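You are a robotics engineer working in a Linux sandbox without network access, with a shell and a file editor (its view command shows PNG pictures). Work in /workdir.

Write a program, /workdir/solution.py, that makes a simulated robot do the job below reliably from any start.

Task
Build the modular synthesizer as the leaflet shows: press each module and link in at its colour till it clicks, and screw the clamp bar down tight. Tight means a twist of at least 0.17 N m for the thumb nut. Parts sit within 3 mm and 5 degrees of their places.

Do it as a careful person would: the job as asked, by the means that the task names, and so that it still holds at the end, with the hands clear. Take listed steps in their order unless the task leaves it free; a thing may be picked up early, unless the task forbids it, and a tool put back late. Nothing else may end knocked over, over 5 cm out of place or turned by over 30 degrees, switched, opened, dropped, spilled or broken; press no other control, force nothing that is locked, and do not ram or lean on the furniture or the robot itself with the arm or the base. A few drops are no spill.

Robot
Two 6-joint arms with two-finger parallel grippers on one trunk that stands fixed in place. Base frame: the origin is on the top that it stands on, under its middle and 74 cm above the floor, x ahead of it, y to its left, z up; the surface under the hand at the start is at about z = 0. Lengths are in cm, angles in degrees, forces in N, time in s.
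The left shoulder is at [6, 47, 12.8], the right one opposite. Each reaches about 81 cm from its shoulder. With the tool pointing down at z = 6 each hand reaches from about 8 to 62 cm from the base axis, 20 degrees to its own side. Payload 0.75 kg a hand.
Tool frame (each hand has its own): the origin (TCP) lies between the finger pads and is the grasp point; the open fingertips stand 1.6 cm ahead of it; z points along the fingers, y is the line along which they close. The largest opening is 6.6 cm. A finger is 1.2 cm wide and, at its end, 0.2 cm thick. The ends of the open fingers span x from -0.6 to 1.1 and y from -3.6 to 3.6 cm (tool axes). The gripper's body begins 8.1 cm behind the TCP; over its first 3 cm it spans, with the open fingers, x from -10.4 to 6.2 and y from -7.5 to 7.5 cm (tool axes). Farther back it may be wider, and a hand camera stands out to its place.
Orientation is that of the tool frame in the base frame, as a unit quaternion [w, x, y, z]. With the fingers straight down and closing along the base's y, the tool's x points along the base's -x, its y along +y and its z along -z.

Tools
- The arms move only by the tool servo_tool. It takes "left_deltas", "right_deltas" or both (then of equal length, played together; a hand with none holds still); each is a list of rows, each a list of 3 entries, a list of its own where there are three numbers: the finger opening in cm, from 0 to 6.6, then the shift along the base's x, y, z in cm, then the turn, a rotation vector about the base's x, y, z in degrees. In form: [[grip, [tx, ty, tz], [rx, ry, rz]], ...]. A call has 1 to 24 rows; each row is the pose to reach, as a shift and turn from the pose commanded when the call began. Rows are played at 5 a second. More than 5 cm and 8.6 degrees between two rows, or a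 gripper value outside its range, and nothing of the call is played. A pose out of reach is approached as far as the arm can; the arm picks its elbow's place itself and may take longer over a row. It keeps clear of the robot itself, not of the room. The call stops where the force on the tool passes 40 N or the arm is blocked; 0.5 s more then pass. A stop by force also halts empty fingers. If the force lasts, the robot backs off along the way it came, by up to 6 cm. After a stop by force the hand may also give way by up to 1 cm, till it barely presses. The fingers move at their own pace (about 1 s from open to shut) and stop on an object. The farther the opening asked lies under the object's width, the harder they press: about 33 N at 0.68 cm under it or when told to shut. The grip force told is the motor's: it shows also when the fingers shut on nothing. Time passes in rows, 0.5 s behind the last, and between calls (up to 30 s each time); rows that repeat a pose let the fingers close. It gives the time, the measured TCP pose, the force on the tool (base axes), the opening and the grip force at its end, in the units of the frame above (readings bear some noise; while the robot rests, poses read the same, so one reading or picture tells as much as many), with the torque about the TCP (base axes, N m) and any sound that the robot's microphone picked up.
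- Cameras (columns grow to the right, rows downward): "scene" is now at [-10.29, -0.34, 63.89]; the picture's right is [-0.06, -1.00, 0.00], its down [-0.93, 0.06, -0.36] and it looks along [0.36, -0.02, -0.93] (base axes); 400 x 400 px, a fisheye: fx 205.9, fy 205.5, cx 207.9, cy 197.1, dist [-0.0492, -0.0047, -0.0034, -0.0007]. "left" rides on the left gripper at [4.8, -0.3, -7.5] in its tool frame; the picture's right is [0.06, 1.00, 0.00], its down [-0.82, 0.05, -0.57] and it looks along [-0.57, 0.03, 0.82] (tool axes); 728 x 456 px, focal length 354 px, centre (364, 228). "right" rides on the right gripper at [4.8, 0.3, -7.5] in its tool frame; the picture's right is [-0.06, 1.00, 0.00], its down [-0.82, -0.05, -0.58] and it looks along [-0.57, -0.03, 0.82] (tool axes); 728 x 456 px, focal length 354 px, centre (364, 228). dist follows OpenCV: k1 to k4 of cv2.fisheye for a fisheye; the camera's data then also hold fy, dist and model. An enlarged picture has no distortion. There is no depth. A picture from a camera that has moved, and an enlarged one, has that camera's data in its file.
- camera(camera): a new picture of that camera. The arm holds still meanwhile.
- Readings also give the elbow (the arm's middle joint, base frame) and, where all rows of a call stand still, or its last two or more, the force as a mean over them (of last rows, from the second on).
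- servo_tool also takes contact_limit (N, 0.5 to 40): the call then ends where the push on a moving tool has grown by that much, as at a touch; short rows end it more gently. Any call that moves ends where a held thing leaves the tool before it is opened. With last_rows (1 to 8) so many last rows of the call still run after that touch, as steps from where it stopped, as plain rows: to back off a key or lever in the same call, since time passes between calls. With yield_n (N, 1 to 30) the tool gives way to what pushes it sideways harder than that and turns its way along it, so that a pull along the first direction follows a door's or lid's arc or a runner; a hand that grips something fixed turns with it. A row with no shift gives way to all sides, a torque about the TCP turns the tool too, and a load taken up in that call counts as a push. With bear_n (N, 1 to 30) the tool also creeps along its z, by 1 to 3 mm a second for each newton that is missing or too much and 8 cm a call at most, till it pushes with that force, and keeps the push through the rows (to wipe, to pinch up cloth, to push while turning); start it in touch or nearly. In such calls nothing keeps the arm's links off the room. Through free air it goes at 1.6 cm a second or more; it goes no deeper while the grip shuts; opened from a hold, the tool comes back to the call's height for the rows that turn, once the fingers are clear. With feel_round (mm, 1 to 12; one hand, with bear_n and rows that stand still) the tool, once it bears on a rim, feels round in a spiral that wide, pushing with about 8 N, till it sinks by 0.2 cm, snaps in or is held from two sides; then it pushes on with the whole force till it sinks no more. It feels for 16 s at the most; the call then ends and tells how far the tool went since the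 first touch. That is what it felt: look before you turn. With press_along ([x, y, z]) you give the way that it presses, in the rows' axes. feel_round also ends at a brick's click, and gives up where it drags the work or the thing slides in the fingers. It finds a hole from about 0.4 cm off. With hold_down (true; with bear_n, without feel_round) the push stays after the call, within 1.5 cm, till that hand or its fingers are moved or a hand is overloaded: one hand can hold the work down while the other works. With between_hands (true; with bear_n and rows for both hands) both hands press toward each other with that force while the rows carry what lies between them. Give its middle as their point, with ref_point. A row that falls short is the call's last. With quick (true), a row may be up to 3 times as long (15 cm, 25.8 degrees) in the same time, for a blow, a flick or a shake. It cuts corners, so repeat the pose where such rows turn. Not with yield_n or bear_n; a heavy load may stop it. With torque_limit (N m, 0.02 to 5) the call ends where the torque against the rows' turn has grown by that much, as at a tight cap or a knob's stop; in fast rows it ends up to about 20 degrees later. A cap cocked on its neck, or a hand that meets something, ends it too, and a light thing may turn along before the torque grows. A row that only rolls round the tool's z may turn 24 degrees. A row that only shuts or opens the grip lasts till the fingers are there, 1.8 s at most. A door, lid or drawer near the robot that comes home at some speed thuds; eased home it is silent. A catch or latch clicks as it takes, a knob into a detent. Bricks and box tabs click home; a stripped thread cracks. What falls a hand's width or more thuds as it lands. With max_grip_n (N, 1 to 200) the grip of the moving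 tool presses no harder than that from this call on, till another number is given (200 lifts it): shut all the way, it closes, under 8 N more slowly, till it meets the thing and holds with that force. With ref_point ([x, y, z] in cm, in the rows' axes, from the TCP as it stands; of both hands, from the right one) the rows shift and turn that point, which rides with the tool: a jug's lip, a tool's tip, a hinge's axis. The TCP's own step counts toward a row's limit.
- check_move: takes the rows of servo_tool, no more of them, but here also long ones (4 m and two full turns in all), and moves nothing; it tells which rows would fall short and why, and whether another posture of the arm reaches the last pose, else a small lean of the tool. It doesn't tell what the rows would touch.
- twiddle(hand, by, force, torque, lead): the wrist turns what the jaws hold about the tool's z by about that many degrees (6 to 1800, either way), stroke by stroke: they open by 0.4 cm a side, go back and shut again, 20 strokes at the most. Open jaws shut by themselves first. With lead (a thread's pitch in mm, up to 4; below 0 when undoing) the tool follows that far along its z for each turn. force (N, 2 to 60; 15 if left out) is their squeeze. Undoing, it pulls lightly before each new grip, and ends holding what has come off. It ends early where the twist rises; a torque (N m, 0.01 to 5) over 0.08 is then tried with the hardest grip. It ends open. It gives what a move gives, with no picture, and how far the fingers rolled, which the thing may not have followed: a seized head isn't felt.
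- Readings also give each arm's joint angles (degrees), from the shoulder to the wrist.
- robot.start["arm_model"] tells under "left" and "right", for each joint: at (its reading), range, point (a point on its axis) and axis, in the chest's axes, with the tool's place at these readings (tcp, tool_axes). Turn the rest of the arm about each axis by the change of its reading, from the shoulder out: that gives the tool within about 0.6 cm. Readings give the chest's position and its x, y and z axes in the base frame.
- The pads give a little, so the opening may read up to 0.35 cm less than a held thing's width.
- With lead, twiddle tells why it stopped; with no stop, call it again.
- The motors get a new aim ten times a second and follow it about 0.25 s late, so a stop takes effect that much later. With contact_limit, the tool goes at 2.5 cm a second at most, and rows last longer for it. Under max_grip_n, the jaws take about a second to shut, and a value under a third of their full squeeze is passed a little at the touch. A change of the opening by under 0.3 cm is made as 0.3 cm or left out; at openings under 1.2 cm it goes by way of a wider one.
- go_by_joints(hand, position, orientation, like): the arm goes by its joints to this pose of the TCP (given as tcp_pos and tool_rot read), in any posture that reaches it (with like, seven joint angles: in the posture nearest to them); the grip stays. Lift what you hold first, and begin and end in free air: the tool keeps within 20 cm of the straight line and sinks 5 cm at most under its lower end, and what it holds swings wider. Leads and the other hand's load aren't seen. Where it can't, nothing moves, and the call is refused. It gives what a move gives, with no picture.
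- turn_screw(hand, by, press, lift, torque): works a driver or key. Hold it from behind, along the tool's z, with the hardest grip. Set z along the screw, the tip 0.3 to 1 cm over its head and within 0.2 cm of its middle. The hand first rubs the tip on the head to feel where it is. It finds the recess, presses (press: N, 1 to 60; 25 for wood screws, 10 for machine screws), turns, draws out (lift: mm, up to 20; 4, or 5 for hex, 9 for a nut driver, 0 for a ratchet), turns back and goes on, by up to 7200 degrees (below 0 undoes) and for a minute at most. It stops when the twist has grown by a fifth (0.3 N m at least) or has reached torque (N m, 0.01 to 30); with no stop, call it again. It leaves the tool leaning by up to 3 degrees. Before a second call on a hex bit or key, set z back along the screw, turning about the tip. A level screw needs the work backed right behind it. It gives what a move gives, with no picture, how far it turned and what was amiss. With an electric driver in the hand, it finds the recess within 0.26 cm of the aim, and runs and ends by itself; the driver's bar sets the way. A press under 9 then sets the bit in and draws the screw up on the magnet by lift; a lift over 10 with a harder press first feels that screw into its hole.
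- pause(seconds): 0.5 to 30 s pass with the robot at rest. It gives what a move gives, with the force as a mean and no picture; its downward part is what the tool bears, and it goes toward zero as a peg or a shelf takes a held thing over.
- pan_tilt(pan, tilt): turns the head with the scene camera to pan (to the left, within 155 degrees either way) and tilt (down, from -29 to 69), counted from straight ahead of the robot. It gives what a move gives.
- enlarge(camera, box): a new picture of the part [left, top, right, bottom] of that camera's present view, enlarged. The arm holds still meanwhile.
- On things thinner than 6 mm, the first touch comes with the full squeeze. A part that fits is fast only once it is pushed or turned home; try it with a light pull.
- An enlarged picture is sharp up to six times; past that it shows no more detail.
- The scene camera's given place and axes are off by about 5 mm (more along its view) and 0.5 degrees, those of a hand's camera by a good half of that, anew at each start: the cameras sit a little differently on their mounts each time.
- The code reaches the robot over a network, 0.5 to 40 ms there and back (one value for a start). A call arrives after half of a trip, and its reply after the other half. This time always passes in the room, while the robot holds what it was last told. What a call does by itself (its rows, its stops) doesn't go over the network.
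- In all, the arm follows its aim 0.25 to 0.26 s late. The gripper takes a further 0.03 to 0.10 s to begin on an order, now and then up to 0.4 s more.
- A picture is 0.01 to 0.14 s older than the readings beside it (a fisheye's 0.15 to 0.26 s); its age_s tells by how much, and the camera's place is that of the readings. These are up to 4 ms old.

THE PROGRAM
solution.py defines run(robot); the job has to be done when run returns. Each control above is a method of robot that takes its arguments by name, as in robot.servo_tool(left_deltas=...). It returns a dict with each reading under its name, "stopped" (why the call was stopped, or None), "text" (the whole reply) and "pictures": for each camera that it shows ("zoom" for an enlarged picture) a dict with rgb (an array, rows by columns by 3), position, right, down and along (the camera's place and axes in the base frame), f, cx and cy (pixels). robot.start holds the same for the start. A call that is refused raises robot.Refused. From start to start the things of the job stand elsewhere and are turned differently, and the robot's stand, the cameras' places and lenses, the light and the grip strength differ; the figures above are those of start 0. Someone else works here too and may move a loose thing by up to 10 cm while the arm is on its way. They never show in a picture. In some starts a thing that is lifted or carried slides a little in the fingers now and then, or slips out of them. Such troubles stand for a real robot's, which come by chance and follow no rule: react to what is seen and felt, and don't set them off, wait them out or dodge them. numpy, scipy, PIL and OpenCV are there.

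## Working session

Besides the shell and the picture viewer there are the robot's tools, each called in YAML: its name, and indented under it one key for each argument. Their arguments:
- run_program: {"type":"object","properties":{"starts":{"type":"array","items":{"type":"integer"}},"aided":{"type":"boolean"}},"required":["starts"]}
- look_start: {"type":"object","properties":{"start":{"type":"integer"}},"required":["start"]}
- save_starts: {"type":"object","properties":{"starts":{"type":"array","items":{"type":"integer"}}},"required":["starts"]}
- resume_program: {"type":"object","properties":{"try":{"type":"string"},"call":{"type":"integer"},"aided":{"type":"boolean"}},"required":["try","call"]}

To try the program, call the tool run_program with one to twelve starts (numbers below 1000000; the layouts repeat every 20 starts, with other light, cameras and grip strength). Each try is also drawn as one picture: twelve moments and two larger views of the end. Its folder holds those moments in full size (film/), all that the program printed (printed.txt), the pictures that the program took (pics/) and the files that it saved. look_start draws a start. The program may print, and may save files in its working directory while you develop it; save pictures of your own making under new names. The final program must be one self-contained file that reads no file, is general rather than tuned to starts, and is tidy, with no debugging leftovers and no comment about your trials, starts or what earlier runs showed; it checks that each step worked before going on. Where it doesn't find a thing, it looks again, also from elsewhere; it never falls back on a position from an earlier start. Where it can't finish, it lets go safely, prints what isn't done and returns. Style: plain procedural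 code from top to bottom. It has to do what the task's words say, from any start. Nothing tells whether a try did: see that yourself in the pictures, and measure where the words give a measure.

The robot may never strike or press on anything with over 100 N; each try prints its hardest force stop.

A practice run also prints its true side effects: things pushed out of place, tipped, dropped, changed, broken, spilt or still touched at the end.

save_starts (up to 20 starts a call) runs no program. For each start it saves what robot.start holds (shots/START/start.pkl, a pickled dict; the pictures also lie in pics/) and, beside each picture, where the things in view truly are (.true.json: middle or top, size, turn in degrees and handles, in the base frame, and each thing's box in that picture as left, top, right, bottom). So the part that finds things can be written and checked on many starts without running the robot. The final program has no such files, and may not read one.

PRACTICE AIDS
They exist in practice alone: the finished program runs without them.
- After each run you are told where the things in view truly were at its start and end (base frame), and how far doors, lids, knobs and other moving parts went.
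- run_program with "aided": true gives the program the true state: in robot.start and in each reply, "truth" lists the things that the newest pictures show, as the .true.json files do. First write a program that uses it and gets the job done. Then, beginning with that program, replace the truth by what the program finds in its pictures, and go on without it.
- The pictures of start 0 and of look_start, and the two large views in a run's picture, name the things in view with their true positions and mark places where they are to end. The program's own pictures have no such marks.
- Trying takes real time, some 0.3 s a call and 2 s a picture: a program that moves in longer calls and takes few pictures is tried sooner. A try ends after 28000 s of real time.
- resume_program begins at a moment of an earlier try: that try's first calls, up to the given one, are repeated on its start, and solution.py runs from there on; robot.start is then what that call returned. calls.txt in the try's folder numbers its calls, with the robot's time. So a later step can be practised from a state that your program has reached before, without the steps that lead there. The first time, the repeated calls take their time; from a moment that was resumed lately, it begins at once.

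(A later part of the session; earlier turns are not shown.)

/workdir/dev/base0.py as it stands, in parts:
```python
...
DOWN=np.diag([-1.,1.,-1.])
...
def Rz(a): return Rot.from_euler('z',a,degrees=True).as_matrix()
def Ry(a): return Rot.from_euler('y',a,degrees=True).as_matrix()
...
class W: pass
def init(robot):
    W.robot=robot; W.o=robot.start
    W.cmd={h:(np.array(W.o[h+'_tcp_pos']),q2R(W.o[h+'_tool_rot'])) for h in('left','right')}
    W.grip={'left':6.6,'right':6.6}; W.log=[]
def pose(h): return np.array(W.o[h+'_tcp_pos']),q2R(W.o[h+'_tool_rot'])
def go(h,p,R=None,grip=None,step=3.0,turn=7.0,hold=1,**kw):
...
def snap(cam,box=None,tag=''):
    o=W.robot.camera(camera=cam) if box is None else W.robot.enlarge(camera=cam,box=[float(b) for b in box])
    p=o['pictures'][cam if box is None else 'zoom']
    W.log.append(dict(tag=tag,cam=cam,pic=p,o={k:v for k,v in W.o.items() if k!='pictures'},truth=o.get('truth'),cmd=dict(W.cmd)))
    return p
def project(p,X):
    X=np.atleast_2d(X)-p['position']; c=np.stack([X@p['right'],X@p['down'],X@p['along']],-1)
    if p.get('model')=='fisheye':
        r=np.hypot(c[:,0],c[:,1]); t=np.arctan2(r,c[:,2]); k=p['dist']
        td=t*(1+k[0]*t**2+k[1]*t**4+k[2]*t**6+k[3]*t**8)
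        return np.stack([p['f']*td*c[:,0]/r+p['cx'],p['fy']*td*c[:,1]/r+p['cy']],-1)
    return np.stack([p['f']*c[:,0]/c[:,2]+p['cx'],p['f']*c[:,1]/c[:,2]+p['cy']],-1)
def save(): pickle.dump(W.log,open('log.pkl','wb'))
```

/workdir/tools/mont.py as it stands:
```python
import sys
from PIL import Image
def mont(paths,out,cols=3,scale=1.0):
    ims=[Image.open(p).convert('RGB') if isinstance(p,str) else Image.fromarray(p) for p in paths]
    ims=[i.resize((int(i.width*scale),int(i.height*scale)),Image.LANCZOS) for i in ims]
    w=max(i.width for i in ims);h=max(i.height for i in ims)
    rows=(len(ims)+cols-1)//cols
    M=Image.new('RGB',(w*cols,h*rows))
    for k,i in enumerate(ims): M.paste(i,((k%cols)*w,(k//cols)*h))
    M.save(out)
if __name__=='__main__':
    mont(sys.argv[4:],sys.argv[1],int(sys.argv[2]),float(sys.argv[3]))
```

View /workdir/view/a.png

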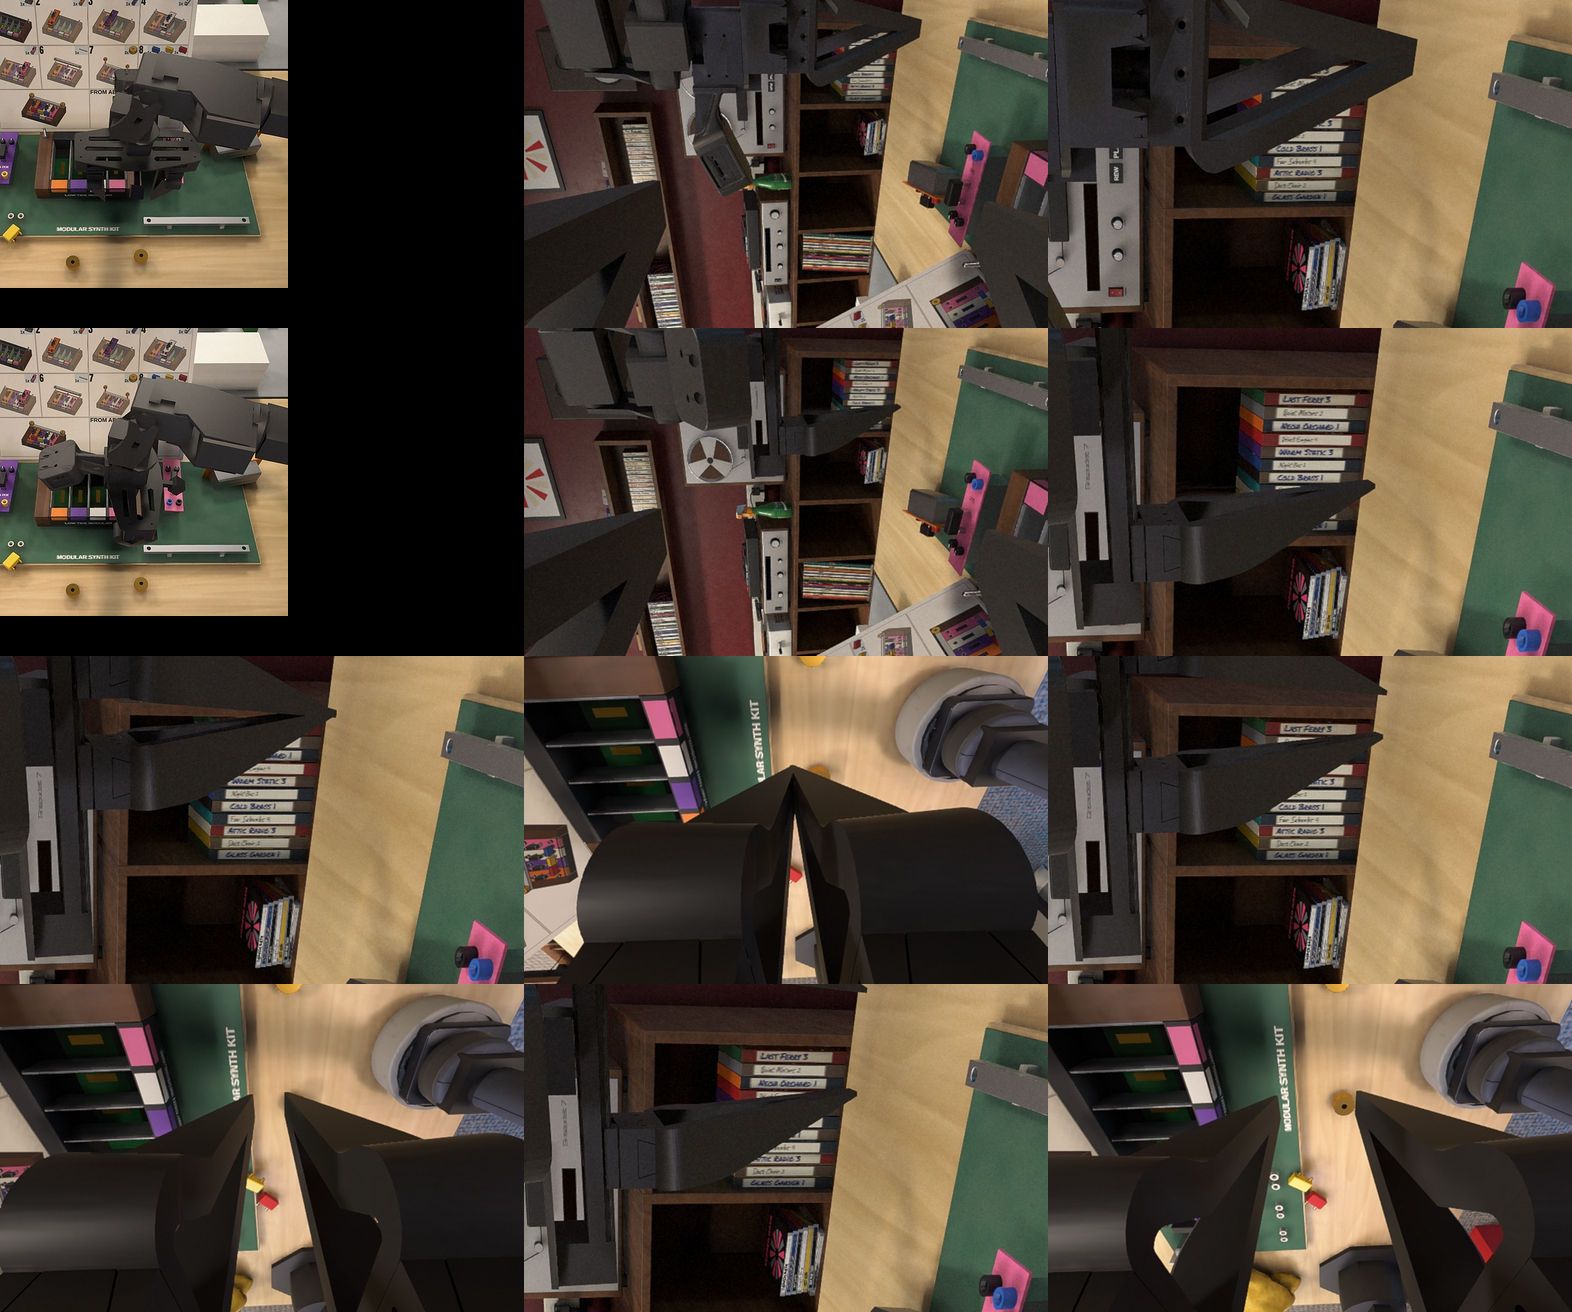

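```bash
cd /workdir; cat > /tmp/m.py <<'EOF'
import pickle,numpy as np
np.set_printoptions(precision=2,suppress=True)
L=pickle.load(open('runs/004_start1/log.pkl','rb'))
Z=[l['pic'] for l in L[1:11]]
def ray(p,u,v): return p['along']+p['right']*(u-p['cx'])/p['f']+p['down']*(v-p['cy'])/p['f']
def bp(p,u,v,z):
    d=ray(p,u,v); return p['position']+d*(z-p['position'][2])/d[2]
def hz(p,u,v,x):
    d=ray(p,u,v); return p['position']+d*(x-p['position'][0])/d[0]
p=Z[0]
b=bp(p,95,346,1.1); print('bottom',b); t=hz(p,84,308,b[0]); print('top',t); z=t[2]
for n,(u,v) in dict(nr=(143,308),fl=(106,76),fr=(158,76),o1=(153,271),o2=(217,305),p1=(232,271),p2=(295,305),w1=(311,271),w2=(374,305),stud=(128,94),divf=(233,110),divn=(224,268),div2=(304,268),railf=(250,73),railn=(250,106),frontrail=(250,268)).items(): print(n,bp(p,u,v,z)-[t[0]+7,t[1]-10.3,1.1])
s=bp(p,128,94,z); print('studtop',hz(p,123,62,s[0]))
p=Z[2]
for z in (4.6,):
  c=np.mean([bp(p,u,v,z) for u,v in [(195,95),(263,95),(227,302),(151,300)]],0);print(c)
  for n,(u,v,dz) in dict(a=(195,95,0),b=(263,95,0),c=(227,302,0),d=(151,300,0),j1=(172,264,.7),j2=(209,265,.7),k1=(200,129,.9),k2=(236,131,.9),h1=(192,141,2.5),h2=(213,141,2.5),h3=(204,196,2.5),h4=(183,196,2.5)).items(): print(n,bp(p,u,v,z+dz)-c)
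p=Z[6]; print('bar',bp(p,303,165,2.8),bp(p,307,188,2.8),bp(p,285,177,2.8),bp(p,277,177,2.8),bp(p,293,177,2.8), 'rest',bp(p,190,203,1.9),bp(p,207,203,1.9),'board',bp(p,347,234,1.1))
p=Z[8]; print('sock',[bp(p,u,v,1.8) for u,v in [(38,117),(133,117),(171,117),(265,116),(304,116),(120,117)]])
EOF
python3 /tmp/m.py
cat > dev/e3.py <<'EOF'
CAMP=np.array([4.8,0,-7.5])
def zoomat(cam,X,half,tag=''):
    p=snap(cam,tag='full')
    u=project(p,np.array(X,float))[0]
    asp=456/728
    u[0]=np.clip(u[0],half,728-half); u[1]=np.clip(u[1],half*asp,456-half*asp)
    return snap(cam,[u[0]-half,u[1]-half*asp,u[0]+half,u[1]+half*asp],tag)
def view(h,X,yaw,tilt,dist,half):
    R=Rz(yaw)@Ry(-tilt)@DOWN
    d=R@np.array([-np.sin(np.radians(20)),0,np.cos(np.radians(20))])
    p=np.array(X)-d*dist-R@CAMP
    go(h,p,R); print(p,W.o['stopped'],pose(h)[0])
    zoomat(h,X,half,'z')
def run(robot):
    init(robot)
    go('left',[20,50,30],DOWN); go('right',[20,-50,30],DOWN)
    go('right',[25,-25,22],DOWN)
    view('right',[34.3,-14.1,4.5],0,0,24,170)
    view('right',[34.3,-14.1,4.5],90,-20,22,190)
    view('right',[34.3,-14.1,4.5],90,25,22,190)
    view('right',[39.2,-27.7,3.5],0,-20,22,190)
    view('right',[39.2,-27.7,3.5],0,20,22,190)
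    view('right',[20.8,-9,2.8],0,-20,18,100)
    view('right',[14.3,-6.9,1],45,40,18,60)
    view('right',[33.3,2.9,5],0,-20,32,220)
    view('right',[33.3,2.9,5],0,15,32,220)
    view('right',[33.3,2.9,5],80,0,32,220)
    view('right',[39.0,-6.1,6],80,35,22,80)
    go('right',[20,-20,30],DOWN);go('right',[20,-50,30],DOWN)
    go('left',[20,30,22],DOWN)
    view('left',[30.7,25.5,1.7],0,-20,22,70)
    view('left',[18.5,17,1.7],0,-20,18,80)
    view('left',[18.5,17,1.7],-60,35,18,80)
    view('left',[22.3,22.9,1.7],0,15,18,80)
    view('left',[30,19.9,5],0,25,18,100)
    view('left',[35.1,32.2,3],0,-20,24,200)
    save()
EOF
cat dev/base0.py dev/e3.py > solution.py
```

```text
bottom [26.89 13.21  1.1 ]
top [26.89 13.16  4.72]
nr [-7.    7.53  3.62]
fl [ 6.97 10.48  3.62]
fr [6.97 7.79 3.62]
o1 [-4.94  7.21  3.62]
o2 [-6.83  4.06  3.62]
p1 [-4.94  3.44  3.62]
p2 [-6.83  0.39  3.62]
w1 [-4.94 -0.32  3.62]
w2 [-6.83 -3.32  3.62]
stud [5.79 9.25 3.62]
divf [4.75 3.82 3.62]
divn [-4.77  3.83  3.62]
div2 [-4.77  0.01  3.62]
railf [7.17 3.05 3.62]
railn [5.01 2.97 3.62]
frontrail [-4.77  2.59  3.62]
studtop [39.67 12.02  7.22]
[34.69 19.9   4.6 ]
a [6.39 1.64 0.  ]
b [ 6.39 -1.94  0.  ]
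c [-6.44 -1.69 -0.  ]
d [-6.33  2.   -0.  ]
j1 [-4.71  1.04  0.7 ]
j2 [-4.77 -0.76  0.7 ]
k1 [3.41 0.75 0.9 ]
k2 [ 3.28 -1.11  0.9 ]
h1 [1.38 0.49 2.5 ]
h2 [ 1.38 -0.55  2.5 ]
h3 [-1.96 -0.56  2.5 ]
h4 [-1.96  0.45  2.5 ]
bar [ 21.93 -27.63   2.8 ] [ 20.69 -27.58   2.8 ] [ 21.28 -26.63   2.8 ] [ 21.28 -26.24   2.8 ] [ 21.28 -27.02   2.8 ] rest [ 20.31 -22.13   1.9 ] [ 20.31 -22.96   1.9 ] board [ 19.03 -29.78   1.1 ]
sock [array([22.56, 28.85,  1.8 ]), array([22.57, 24.2 ,  1.8 ]), array([22.57, 22.35,  1.8 ]), array([22.62, 17.76,  1.8 ]), array([22.63, 15.85,  1.8 ]), array([22.57, 24.84,  1.8 ])]
```

run_program:
  starts: [1]

```text
start 1: the program ran to its end; ended at 61 s after 57 calls; force stops 0; side effects: none; picture: runs/006_start1/film.png
truly, at the start (base frame, cm): synthesizer case middle [33.3, 2.9, 4.5], turned -90.0 degrees; clamp bar middle [20.8, -17.6, 2.4], turned -90.0 degrees; orange oscillator module middle [39.2, -27.7, 2.9], turned -168.0 degrees; purple filter module middle [34.3, 19.9, 4.1], turned -92.0 degrees; white amplifier module middle [35.1, 32.2, 2.9], turned -96.0 degrees; pink output module middle [34.3, -14.1, 4.1], turned -93.0 degrees; thumb nut middle [14.3, -6.9, 0.8], turned -117.0 degrees; thumb nut middle [13.1, 5.6, 0.8], turned -75.0 degrees; red shorting link middle [16.8, 22.6, 0.9], turned -45.0 degrees; yellow shorting link middle [18.5, 17.0, 1.7], turned 144.0 degrees; blue shorting link middle [30.7, 25.5, 1.7], turned 107.0 degrees; synthesizer kit board middle [30.8, 2.9, 1.0], turned -90.0 degrees; synthesizer leaflet middle [53.9, 2.9, 13.3], turned -90.0 degrees; yellow kids t-shirt middle [31.2, 47.7, 2.7], its own corners (two of the hem, then the upper outer ends) [[24.3, 49.2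, 0.1], [37.8, 58.7, 0.7], [38.8, 45.0, 0.2], [31.0, 46.4, 0.1]], the middle of its top edge [37.4, 44.9, 0.6], 20% lying open
truly, at the end (base frame, cm): synthesizer case middle [33.3, 2.9, 4.5], turned -90.0 degrees; clamp bar middle [20.8, -17.6, 2.4], turned -90.0 degrees; orange oscillator module middle [39.2, -27.7, 2.9], turned -168.0 degrees; purple filter module middle [34.3, 19.9, 4.1], turned -92.0 degrees; white amplifier module middle [35.1, 32.2, 2.9], turned -96.0 degrees; pink output module middle [34.3, -14.1, 4.1], turned -93.0 degrees; thumb nut middle [14.3, -6.9, 0.8], turned -117.0 degrees; thumb nut middle [13.1, 5.6, 0.8], turned -75.0 degrees; red shorting link middle [16.8, 22.6, 0.9], turned -45.0 degrees; yellow shorting link middle [18.5, 17.0, 1.7], turned 144.0 degrees; blue shorting link middle [30.7, 25.5, 1.7], turned 107.0 degrees; yellow kids t-shirt middle [31.2, 47.7, 2.7], its own corners (two of the hem, then the upper outer ends) [[24.3, 49.2, 0.1], [37.8, 58.7, 0.7], [38.8, 45.0, 0.2], [31.0, 46.4, 0.1]], the middle of its top edge [37.4, 44.9, 0.6], 20% lying open; synthesizer kit board middle [30.8, 2.9, 1.0], turned -90.0 degrees; synthesizer leaflet middle [53.9, 2.9, 13.3], turned -90.0 degrees
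[ 30.89151656 -14.1         19.5526229 ] None [ 30.71 -14.49  19.91]
[ 34.3        -12.1546265   17.81060866] None [ 34.22 -12.54  18.26]
[ 34.3        -22.13643485  15.28760844] None [ 34.11 -22.24  15.56]
[ 41.1453735  -27.7         16.81060866] None [ 40.78 -27.78  17.27]
[ 32.13434824 -27.7         14.94697978] None [ 32.02 -27.98  15.4 ]
[22.7453735  -9.         12.11060866] None [22.69 -9.58 12.55]
[  9.2862333 -11.9137667   7.3400472] None [  9.31 -12.16   8.03]
[35.2453735   2.9        28.31060866] None [29.33 -0.39 23.49]
[21.52314084  2.9        25.21075314] None [15.48 -0.77 19.61]
[32.23299367 -3.15129363 27.57016387] None [26.02 -6.81 23.06]
[ 37.3004025  -15.73889638  15.22820816] None [ 31.21 -19.3   11.39]
[32.6453735  25.5        15.01060866] None [32.23 25.72 14.89]
[20.4453735  17.         11.01060866] None [20.5  17.15 10.93]
[15.24450814 22.6386773   8.63390242] None [15.28 22.87  8.82]
[18.55321095 22.9        10.44262452] None [18.22 23.38 10.44]
[24.79199228 19.9        12.95918131] None [24.31 20.4  12.76]
[37.0453735  32.2        18.31060866] None [36.68 32.31 18.24]
```

```bash
cd /workdir; python3 -c "
import pickle,sys
sys.path.insert(0,'tools')
from mont import mont
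L=pickle.load(open('runs/006_start1/log.pkl','rb'))
ims=[l['pic']['rgb'] for l in L if l['tag']=='z']
mont([ims[i] for i in (1,2,3,4,5,6,10,11,12,13,14,15)],'view/a.png',3,0.72)
"
```

```text
(no output)
```

View /workdir/view/a.png

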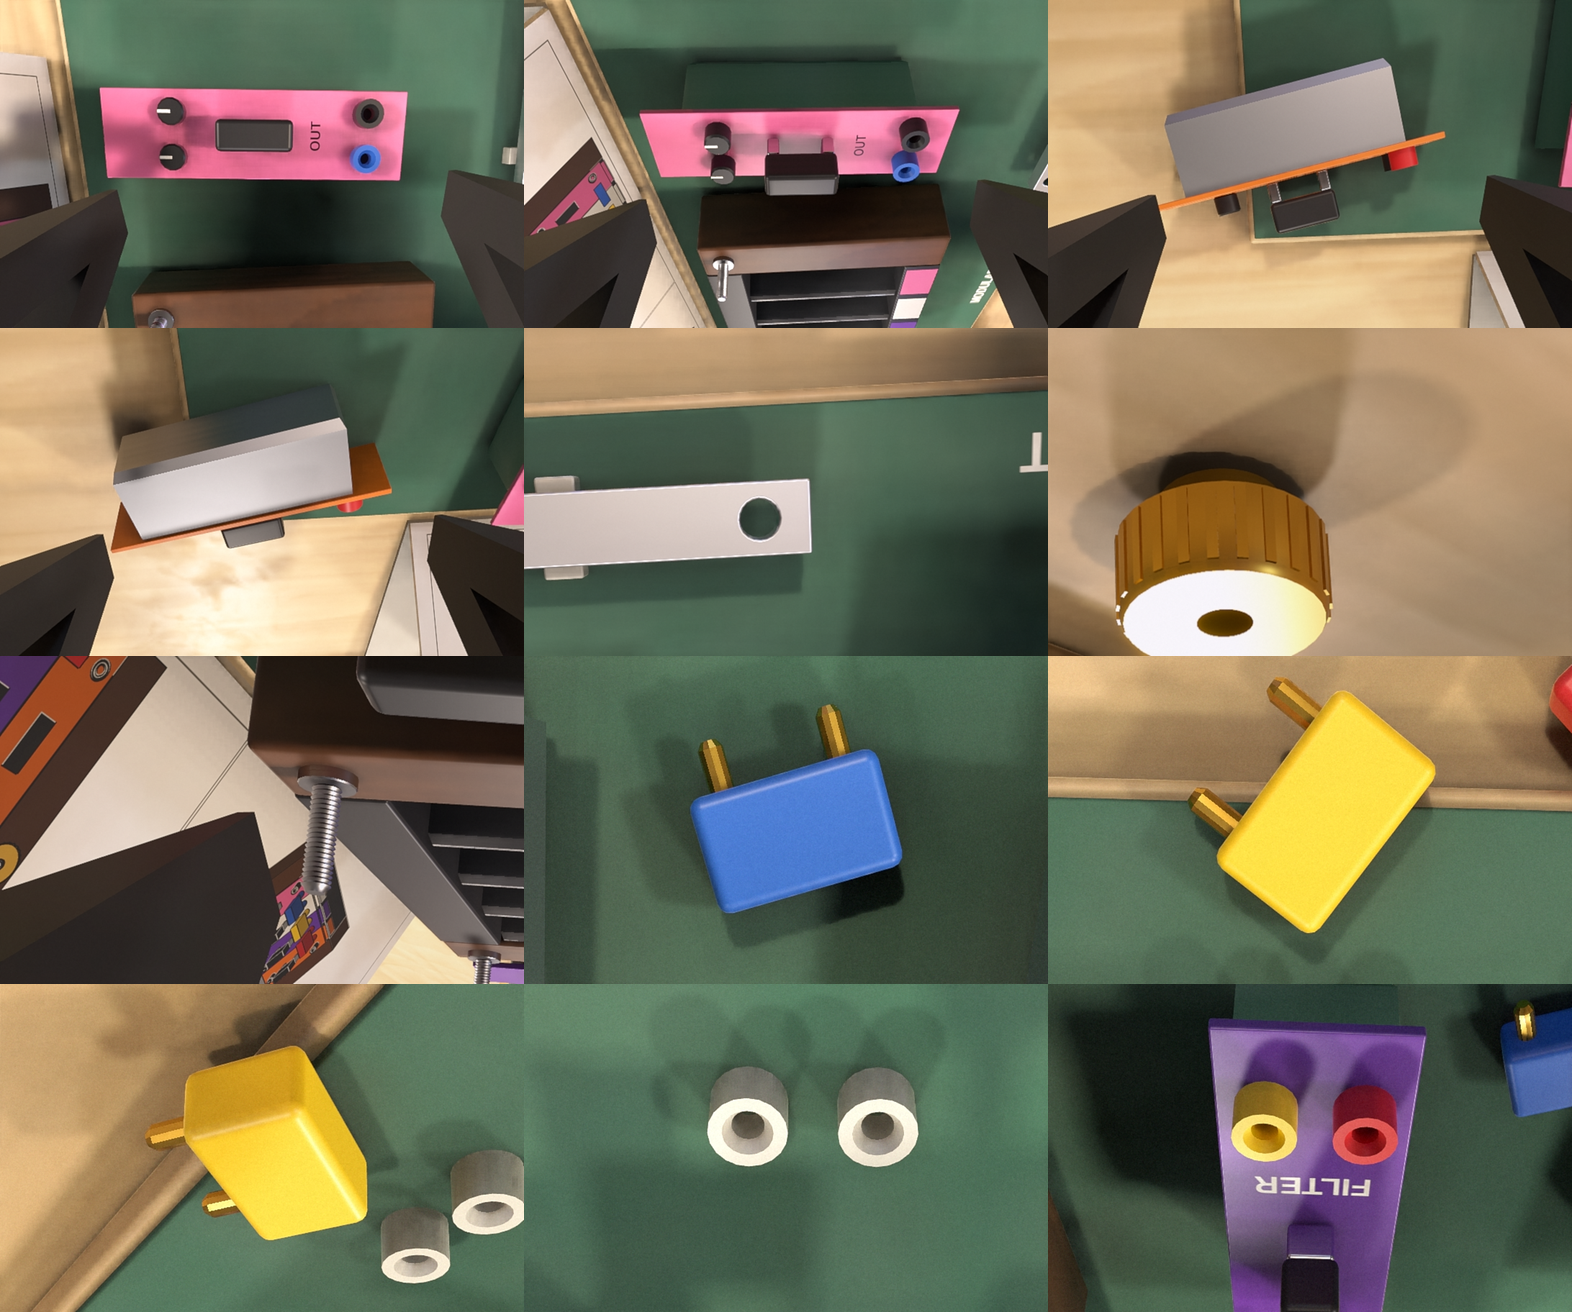

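```bash
cd /workdir; cat > dev/a_geom.py <<'EOF'
import itertools
from types import SimpleNamespace

import cv2
import numpy as np
from scipy.spatial import ConvexHull
from scipy.spatial.transform import Rotation

# ---------------------------------------------------------------- poses (4 x 4, cm and degrees)

UP = np.array([0.0, 0.0, 1.0])


def turn(x=0.0, y=0.0, z=0.0):
    """Pose that turns by this rotation vector."""
    pose = np.eye(4)
    pose[:3, :3] = cv2.Rodrigues(np.radians([x, y, z]))[0]
    return pose


def shift(x=0.0, y=0.0, z=0.0):
    pose = np.eye(4)
    pose[:3, 3] = x, y, z
    return pose


def inverse(pose):
    back = np.eye(4)
    back[:3, :3] = pose[:3, :3].T
    back[:3, 3] = -pose[:3, :3].T @ pose[:3, 3]
    return back


def apply(pose, points):
    return np.asarray(points, float) @ pose[:3, :3].T + pose[:3, 3]


def gap(start, goal):
    """Shift and rotation vector, in base axes, that lead from one pose to another."""
    spin = Rotation.from_matrix(goal[:3, :3] @ start[:3, :3].T).as_rotvec(degrees=True)
    return np.concatenate([goal[:3, 3] - start[:3, 3], spin])


def moved(pose, step):
    """The pose after a step as gap() gives it."""
    new = turn(*step[3:]) @ pose
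    new[:3, 3] = pose[:3, 3] + step[:3]
    return new


def size(vector):
    return float(np.linalg.norm(vector))


def unit(vectors):
    return vectors / np.maximum(np.linalg.norm(vectors, axis=-1, keepdims=True), 1e-9)


def heading(vector):
    return float(np.degrees(np.arctan2(vector[1], vector[0])))


def angle(a, b):
    return float(np.degrees(np.arccos(np.clip(unit(a) @ unit(b), -1, 1))))


# ---------------------------------------------------------------- shapes made of convex solids

def block(x, y, z, bevel=0.0):
    """Corners of a box given by its three ranges."""
    corners = np.array(list(itertools.product(x, y, z)), float)
    if not bevel:
        return corners
    inward = np.sign(corners.mean(0) - corners) * bevel
    return np.concatenate([corners + inward * keep for keep in 1 - np.eye(3)])


def lathe(x, y, *rings, sides=20):
    """Corners of an upright round solid given by (radius, height) rings."""
    around = np.arange(sides) * 2 * np.pi / sides
    return np.concatenate([np.stack([x + r * np.cos(around), y + r * np.sin(around), np.full(sides, z)], 1)
                           for r, z in rings])


def both(half, middle=0.0):
    return middle - half, middle + half


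def shape(solids):
    """Faces and edges of a list of (colour, corners)."""
    faces, ends, normals, owner, first = [], [], [], [], 0
    for index, (_, corners) in enumerate(solids):
        hull = ConvexHull(corners)
        faces.append(np.unique(hull.equations.round(6), axis=0))
        for a, k in itertools.product(range(len(hull.simplices)), range(3)):
            b = hull.neighbors[a, k]
            if a < b and hull.equations[a, :3] @ hull.equations[b, :3] < 0.99999:
                ends.append(first + np.delete(hull.simplices[a], k))
                normals.append(hull.equations[[a, b], :3])
                owner.append(index)
        first += len(corners)
    corners = np.concatenate([c for _, c in solids])
    middles = np.array([c.mean(0) for _, c in solids])
    radii = np.array([np.linalg.norm(c - c.mean(0), axis=1).max() for _, c in solids])
    return SimpleNamespace(colours=[colour for colour, _ in solids], faces=faces, corners=corners, middles=middles,
                           radii=radii, ends=np.array(ends), normals=np.array(normals), owner=np.array(owner))


def cast(things, origin, rays):
    """For each unit ray: the distance to the nearest solid, its thing's index and its own."""
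    depth = np.full(len(rays), np.inf)
    hit_thing, hit_solid = np.full(len(rays), -1), np.full(len(rays), -1)
    for index, thing in enumerate(things):
        start, ways = apply(inverse(thing.pose), origin), rays @ thing.pose[:3, :3]
        to_middle = thing.shape.middles - start
        near = (to_middle ** 2).sum(1) - (ways @ to_middle.T) ** 2 < thing.shape.radii ** 2
        for solid in np.flatnonzero(near.any(0)):
            chosen, faces = np.flatnonzero(near[:, solid]), thing.shape.faces[solid]
            slope = ways[chosen] @ faces[:, :3].T
            reach = -(faces[:, :3] @ start + faces[:, 3]) / np.where(np.abs(slope) < 1e-9, 1e-9, slope)
            enter = np.where(slope <= -1e-9, reach, -np.inf).max(1)
            leave = np.where(slope > -1e-9, reach, np.inf).min(1)
            better = (enter < leave) & (enter > 0) & (enter < depth[chosen])
            chosen = chosen[better]
            depth[chosen], hit_thing[chosen], hit_solid[chosen] = enter[better], index, solid
    return depth, hit_thing, hit_solid

EOF
cat > dev/dims.py <<'EOF'
D=dict(mw=1.8,ml=6.4,pt=0.2,bw=1.65,bl=4.6,bh=3.2,ch=0.3,chl=0.1,jx=0.95,jy=-4.75,jr=0.6,jh=0.9,fr=0.4,ky=3.4,kx=0.95,kr=0.52,kh=1.1,
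       hw=0.6,hl=1.6,hy=0.0,h0=1.4,h1=2.8,py=1.1,pw=0.2,px=0.45,
       cw=10.3,cl=7.0,chh=3.6,ci=7.7,cb=0.2,fy=-4.75,by=4.75,dw=0.15,lw=1.55,l0=-6.8,l1=-4.95,sx=9.0,sy=5.8,sr=0.3,st=3.1,wr=0.6,wh=0.2,gw=0.4,gl=1.6,gz=-3.1,pl=2.6,
       kl=1.5,kw=0.6,kz=1.7,pr=0.2,pz=0.9,kb=0.08,nr=1.23,n0=0.5,n1=1.6,nh=0.3,nc=0.7,rl=10.0,rw=0.7,rh=0.9,rx=9.0,rr=0.4,
       bx=33.0,byy=12.5,sky=-8.5,skx=-20.5,skp=6.5,skh=0.7)
JACKS=dict(orange=('black','red'),purple=('red','yellow'),white=('yellow','blue'),pink=('blue','black'))
def module_solids(c,D=D):
    d=SimpleNamespace(**D)
    s=[(c,block(both(d.mw),both(d.ml),(0,d.pt))),
       ('steel',np.concatenate([block(both(d.bw),both(d.bl),(-d.bh+d.ch,0)),block(both(d.bw-d.ch),both(d.bl-d.chl),(-d.bh,-d.bh+.01))])),
       ('black',block(both(d.hw),both(d.hl,d.hy),(d.h0,d.h1),0.1))]
    for k,j in zip((-1,1),JACKS[c]):
        s+=[(j,lathe(k*d.jx,d.jy,(d.jr,d.pt),(d.jr,d.jh))),('black',lathe(k*d.kx,d.ky,(d.kr,d.pt),(d.kr,d.kh))),
            ('any',block(both(d.px),both(d.pw,k*d.py+d.hy),(d.pt,d.h0)))]
    return s
def case_solids(D=D):
    d=SimpleNamespace(**D)
    s=[('black',block(both(d.ci),(-d.cl,d.fy),(-d.chh,0))),('black',block(both(d.ci),(d.by,d.cl),(-d.chh,0))),
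       ('any',block(both(d.ci),(d.fy,d.by),(-d.chh,d.gz-0.02)))]
    for k in(-1,1):
        s+=[('wood',block(sorted((k*d.ci,k*d.cw)),both(d.cl),(-d.chh,0),d.cb)),
            ('steel',lathe(k*d.sx,d.sy,(d.sr,0),(d.sr,d.st-0.4),(0.12,d.st),sides=12)),('steel',lathe(k*d.sx,d.sy,(d.wr,0),(d.wr,d.wh)))]
    for i,c in enumerate(JACKS):
        x=(i-1.5)*3.8
        s+=[(c,block(both(d.lw,x),(d.l0,d.l1),(0,0.01))),('any',block(both(d.lw,x),(-d.cl-0.01,-d.cl),(-1.1,0)))]
    for i in range(5):
        s+=[('any',block(both(d.dw,(i-2)*3.8),(d.fy,d.by),(d.gz,-0.05)))]
    return s
def link_solids(c,D=D):
    d=SimpleNamespace(**D)
    return [(c,block(both(d.kl),both(d.kw),(0,d.kz),d.kb))]+[('brass',lathe(k*d.jx,0,(0.08,-d.pz),(d.pr,0.2-d.pz),(d.pr,0),sides=8)) for k in(-1,1)]
def nut_solids(D=D):
    d=SimpleNamespace(**D)
    return [('brass',lathe(0,0,(d.nr,d.n0),(d.nr,d.n1-.05),(d.nr-.05,d.n1))),('brass',lathe(0,0,(d.nc,0),(d.nc,d.n0))),('hole',lathe(0,0,(d.nh,d.n1),(d.nh,d.n1+.01)))]
def bar_solids(D=D):
    d=SimpleNamespace(**D)
    return [('steel',block(both(d.rl),both(d.rw),(0,d.rh)))]+[('hole',lathe(k*d.rx,0,(d.rr,d.rh),(d.rr,d.rh+.01))) for k in(-1,1)]
def board_solids(D=D):
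    d=SimpleNamespace(**D)
    return [('green',block(both(d.bx),both(d.byy),(1.09,1.1))),('table',block(both(d.bx),both(d.byy),(0,1.09)))]+[('white',lathe(d.skx+i*d.skp+k*d.jx,d.sky,(d.jr,1.1),(d.jr,1.1+d.skh))) for i in(-1,0,1) for k in(-1,1)]
EOF
cat > dev/b_see.py <<'EOF'
# ---------------------------------------------------------------- pictures

def to_pixels(view, points):
    seen = apply(inverse(view.camera.pose), points)
    return seen[..., :2] / np.maximum(seen[..., 2:], 0.1) * view.f + view.centre


def to_rays(view, pixels):
    flat = (np.atleast_2d(pixels) - view.centre) / view.f
    return unit(np.column_stack([flat, np.ones(len(flat))])) @ view.camera.pose[:3, :3].T


def outline(view, things, wanted, spacing=5.0):
    """Points on the visible outlines of the wanted things, with the colours due on either side."""
    eye, found = view.camera.pose[:3, 3], []
    height, width = view.rgb.shape[:2]
    for index, thing in enumerate(things):
        if not any(thing is other for other in wanted):
            continue
        form = thing.shape
        ends = form.corners[form.ends]
        facing = np.einsum("eij,ej->ei", form.normals, apply(inverse(thing.pose), eye) - ends[:, 0]) > 0
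        edges = np.flatnonzero(facing[:, 0] != facing[:, 1])
        ends = ends[edges]
        away = np.linalg.norm(apply(thing.pose, ends.mean(1)) - eye, axis=1)
        total = np.cumsum(np.linalg.norm(ends[:, 1] - ends[:, 0], axis=1) * view.f / away)
        marks = np.arange(spacing / 2, total[-1], spacing)
        on = np.searchsorted(total, marks)
        part = (total[on] - marks) / np.diff(total, prepend=0)[on]
        way = ends[on, 1] - ends[on, 0]
        local, solid = ends[on, 0] + way * part[:, None], form.owner[edges[on]]
        points = apply(thing.pose, local)
        pixels = to_pixels(view, points)
        along = unit(to_pixels(view, apply(thing.pose, local + 0.01 * unit(way))) - pixels)
        normal = np.column_stack([along[:, 1], -along[:, 0]])
        inward = to_pixels(view, apply(thing.pose, form.middles[solid])) - pixels
        normal *= -np.sign((inward * normal).sum(1))[:, None]
        keep = ((pixels > 4) & (pixels < [width - 5, height - 5])).all(1)
        keep &= (points - eye) @ view.camera.pose[:3, 2] > 1.0
        found.append([a[keep] for a in (np.full(len(on), index), solid, local, pixels, normal, edges[on], part)])
    owner, solid, local, pixels, normal, edge, part = (np.concatenate(column) for column in zip(*found))
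    sides = np.concatenate([pixels + k * normal for k in (-0.5, -2.0, 1.0, 2.5)])
    _, hit_thing, hit_solid = (a.reshape(4, -1) for a in cast(things, eye, to_rays(view, sides)))
    colour = np.array([things[t].shape.colours[s] if t >= 0 else "any"
                       for t, s in zip(hit_thing.ravel(), hit_solid.ravel())], dtype=object).reshape(4, -1)
    keep = (hit_thing[0] == owner) & (hit_solid[0] == solid) & (colour[0] != colour[2])
    keep &= (colour[0] == colour[1]) & (colour[2] == colour[3]) & (colour[0] != "hidden") & (colour[2] != "hidden")
    return SimpleNamespace(owner=owner[keep], local=local[keep], pixels=pixels[keep], normal=normal[keep],
                           inner=colour[0][keep], outer=colour[2][keep], edge=edge[keep], part=part[keep])

EOF
cat > tools/vis.py <<'EOF'
import pickle,sys,json,time,copy
sys.path.insert(0,'/workdir/tools')
from mont import mont
for f in ('a_geom','dims','b_see'): exec(open(f'/workdir/dev/{f}.py').read())
np.set_printoptions(precision=2,suppress=True,linewidth=160)
def cam_pose(p):
    T=np.eye(4); R=np.stack([p['right'],p['down'],p['along']],1); u,_,v=np.linalg.svd(R); T[:3,:3]=u@v; T[:3,3]=p['position']; return T
def mkview(p,camera=None):
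    return SimpleNamespace(rgb=p['rgb'],f=p['f'],centre=np.array([p['cx'],p['cy']])-0.5,camera=camera or SimpleNamespace(pose=cam_pose(p)))
def draw(view,things,wanted=None,scale=1,spacing=4):
    o=outline(view,things,wanted or things,spacing)
    im=cv2.resize(view.rgb,None,fx=scale,fy=scale,interpolation=cv2.INTER_CUBIC)
    for u in o.pixels:
        x,y=np.round((u+.5)*scale-.5).astype(int); im[y,x]=(0,255,255); im[min(y+1,len(im)-1),x]=(0,255,255)
    return im
def thing(name,solids,pose): return SimpleNamespace(name=name,shape=shape(solids),pose=pose)
def start1():
    Z=lambda c,yaw:shift(*c)@turn(z=yaw)
    def lie(c,yaw,side): return Z(c,yaw)@turn(y=side*90)@shift(z=0.2)
    def link(c,yaw,t): return Z(c,yaw)@turn(x=t)@shift(z=-0.4)
    T=[thing('board',board_solids(),Z((30.8,2.9,0),-90)),thing('case',case_solids(),Z((33.3,2.9,4.7),-90)),
       thing('purple',module_solids('purple'),Z((34.3,19.9,4.3),-92)),thing('pink',module_solids('pink'),Z((34.3,-14.1,4.3),-93)),
       thing('orange',module_solids('orange'),lie((39.2,-27.7,2.9),-168+180,1)),thing('white',module_solids('white'),lie((35.1,32.2,2.9),-96,-1)),
       thing('bar',bar_solids(),Z((20.8,-17.6,1.9),-90)),thing('nut1',nut_solids(),Z((14.3,-6.9,0),0)),thing('nut2',nut_solids(),Z((13.1,5.6,0),0)),
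       thing('red',link_solids('red'),link((16.8,22.6,.9),-45,102)),thing('yellow',link_solids('yellow'),link((18.5,17,1.7),144-180,-90)),thing('blue',link_solids('blue'),link((30.7,25.5,1.7),107,90))]
    table=thing('table',[('table',block((-10,60),(-70,70),(-1,0)))],np.eye(4))
    return T,table
EOF
cat > /tmp/t.py <<'EOF'
exec(open('tools/vis.py').read())
L=pickle.load(open('runs/004_start1/log.pkl','rb'))
T,table=start1()
ims=[]
for i in (1,3,5,6,8,9):
    v=mkview(L[i]['pic']); t=time.time(); ims.append(draw(v,T+[table],T)); print(time.time()-t)
mont(ims,'view/a.png',3,1)
EOF
python3 /tmp/t.py
```

```text
0.03843045234680176
0.017287254333496094
0.014034032821655273
0.010251283645629883
0.012079000473022461
0.00917196273803711
```

View /workdir/view/a.png

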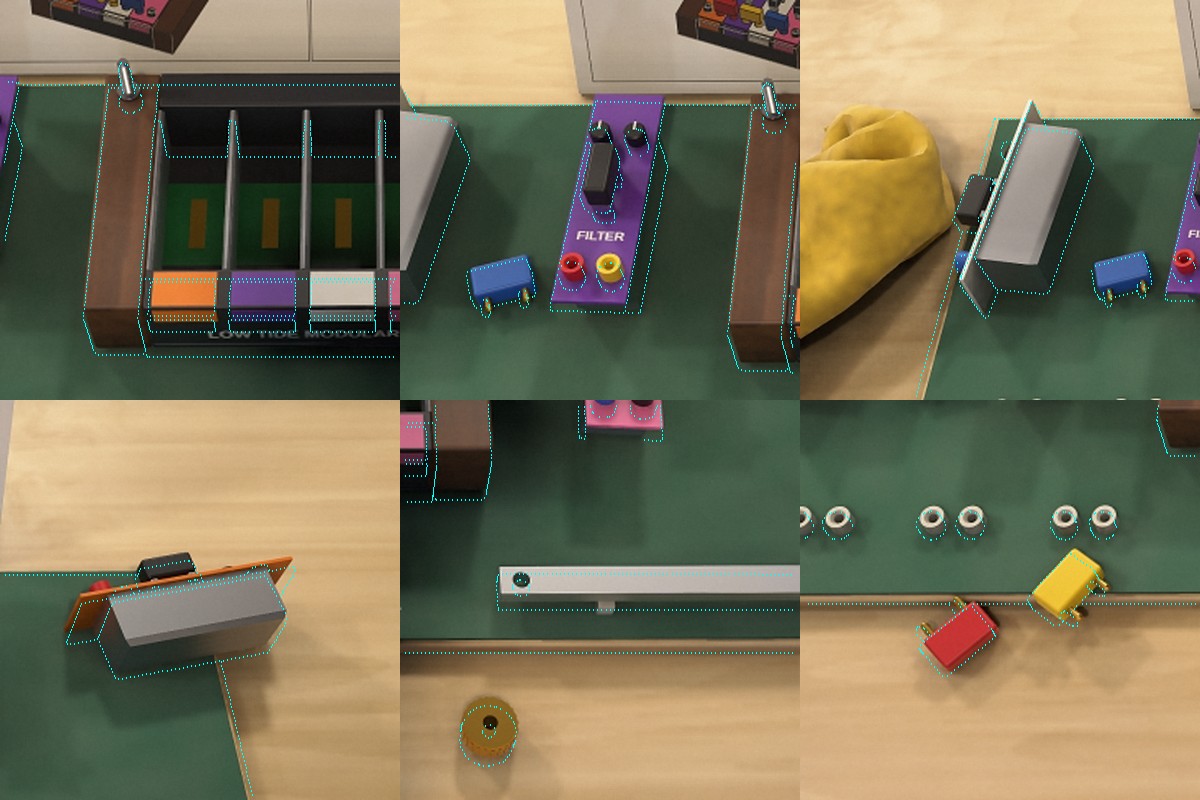

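```bash
cd /workdir; cat > /tmp/k.py <<'EOF'
exec(open('tools/vis.py').read())
for s in (0,1,7):
    st=pickle.load(open(f'shots/{s}/start.pkl','rb'))
    for h in('left','right'):
        m=st['arm_model'][h]; idx=[0,1,3,4,5,6]
        P=np.array(m['point'])[idx];A=np.array(m['axis'])[idx];at=np.array(m['at'])[idx]
        T=np.eye(4);T[:3,:3]=np.array(m['tool_axes']).T;T[:3,3]=m['tcp']
        M=np.eye(4);out=[]
        for p,a,q in zip(P,A,at):
            out.append((apply(M,p),M[:3,:3]@a))
            M=M@shift(*p)@turn(*(-unit(a)*q))@shift(*-p)
        if s==0 or 1: print(h,[ (tuple(np.round(p,2).tolist()),tuple(np.round(a,3).tolist())) for p,a in out] if s==0 else '', (M@T)[:3].round(3).tolist())
        p=st['pictures'][h]; q=st[h+'_tool_rot']; R=np.eye(4);R[:3,:3]=Rotation.from_quat([*q[1:],q[0]]).as_matrix();R[:3,3]=st[h+'_tcp_pos']
        print((inverse(R)@cam_pose(p))[:3].round(3).tolist(),p['f'])
EOF
python3 /tmp/k.py; python3 -c "
import pickle
for s in range(20):
    st=pickle.load(open(f'/workdir/shots/{s}/start.pkl','rb')); print([st['pictures'][c]['f'] for c in ('scene','left','right')],end=' ')"
```

```text
left [((6.0, 47.0, -4.8), (0.0, 0.0, -1.0)), ((6.0, 47.0, 0.0), (0.0, 1.0, 0.0)), ((11.96, 47.0, 30.01), (0.0, 1.0, -0.0)), ((11.96, 46.99, 50.01), (-0.0, -0.0, -1.0)), ((11.97, 47.0, 60.01), (-0.0, 1.0, -0.0)), ((11.98, 47.0, 70.48), (-0.0, 0.0, -1.0))] [[1.0, 0.001, -0.001, 11.962], [-0.001, 1.0, -0.0, 46.993], [0.001, 0.0, 1.0, 79.984]]
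[[0.058, -0.818, -0.572, 4.831], [0.998, 0.046, 0.034, -0.34], [-0.002, -0.573, 0.819, -7.507]] 353.8
right [((6.0, -47.0, -4.8), (0.0, 0.0, 1.0)), ((6.0, -47.0, 0.0), (0.0, 1.0, 0.0)), ((11.95, -47.0, 30.0), (0.0, 1.0, 0.0)), ((11.95, -47.0, 50.0), (-0.0, 0.0, 1.0)), ((11.95, -47.0, 60.0), (0.0, 1.0, -0.0)), ((11.95, -47.0, 70.48), (0.0, 0.0, 1.0))] [[1.0, -0.001, -0.001, 11.939], [0.001, 1.0, 0.0, -47.003], [0.001, -0.0, 1.0, 79.98]]
[[-0.061, -0.817, -0.573, 4.718], [0.998, -0.05, -0.035, 0.247], [0.001, -0.574, 0.819, -7.5]] 353.8
left  [[1.0, 0.001, -0.001, 11.943], [-0.001, 1.0, 0.0, 47.004], [0.001, -0.0, 1.0, 79.98]]
[[0.06, -0.816, -0.575, 4.801], [0.998, 0.05, 0.034, -0.348], [0.001, -0.576, 0.818, -7.559]] 353.8
right  [[1.0, -0.001, -0.001, 11.937], [0.001, 1.0, -0.0, -46.996], [0.001, -0.0, 1.0, 79.973]]
[[-0.059, -0.817, -0.574, 4.678], [0.998, -0.049, -0.034, 0.267], [-0.0, -0.575, 0.818, -7.516]] 353.8
left  [[1.0, 0.001, -0.001, 11.949], [-0.001, 1.0, -0.0, 47.004], [0.001, 0.0, 1.0, 79.981]]
[[0.061, -0.817, -0.573, 4.705], [0.998, 0.051, 0.035, -0.307], [0.001, -0.574, 0.819, -7.551]] 353.8
right  [[1.0, -0.001, -0.001, 11.938], [0.001, 1.0, -0.0, -47.002], [0.001, -0.0, 1.0, 79.979]]
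[[-0.059, -0.817, -0.574, 4.771], [0.998, -0.048, -0.034, 0.352], [0.001, -0.575, 0.818, -7.501]] 353.8
[205.9, 353.8, 353.8] [205.9, 353.8, 353.8] [205.9, 353.8, 353.8] [205.9, 353.8, 353.8] [205.9, 353.8, 353.8] [205.9, 353.8, 353.8] [205.9, 353.8, 353.8] [205.9, 353.8, 353.8] [205.9, 353.8, 353.8] [205.9, 353.8, 353.8] [205.9, 353.8, 353.8] [205.9, 353.8, 353.8] [205.9, 353.8, 353.8] [205.9, 353.8, 353.8] [205.9, 353.8, 353.8] [205.9, 353.8, 353.8] [205.9, 353.8, 353.8] [205.9, 353.8, 353.8] [205.9, 353.8, 353.8] [205.9, 353.8, 353.8] 
```

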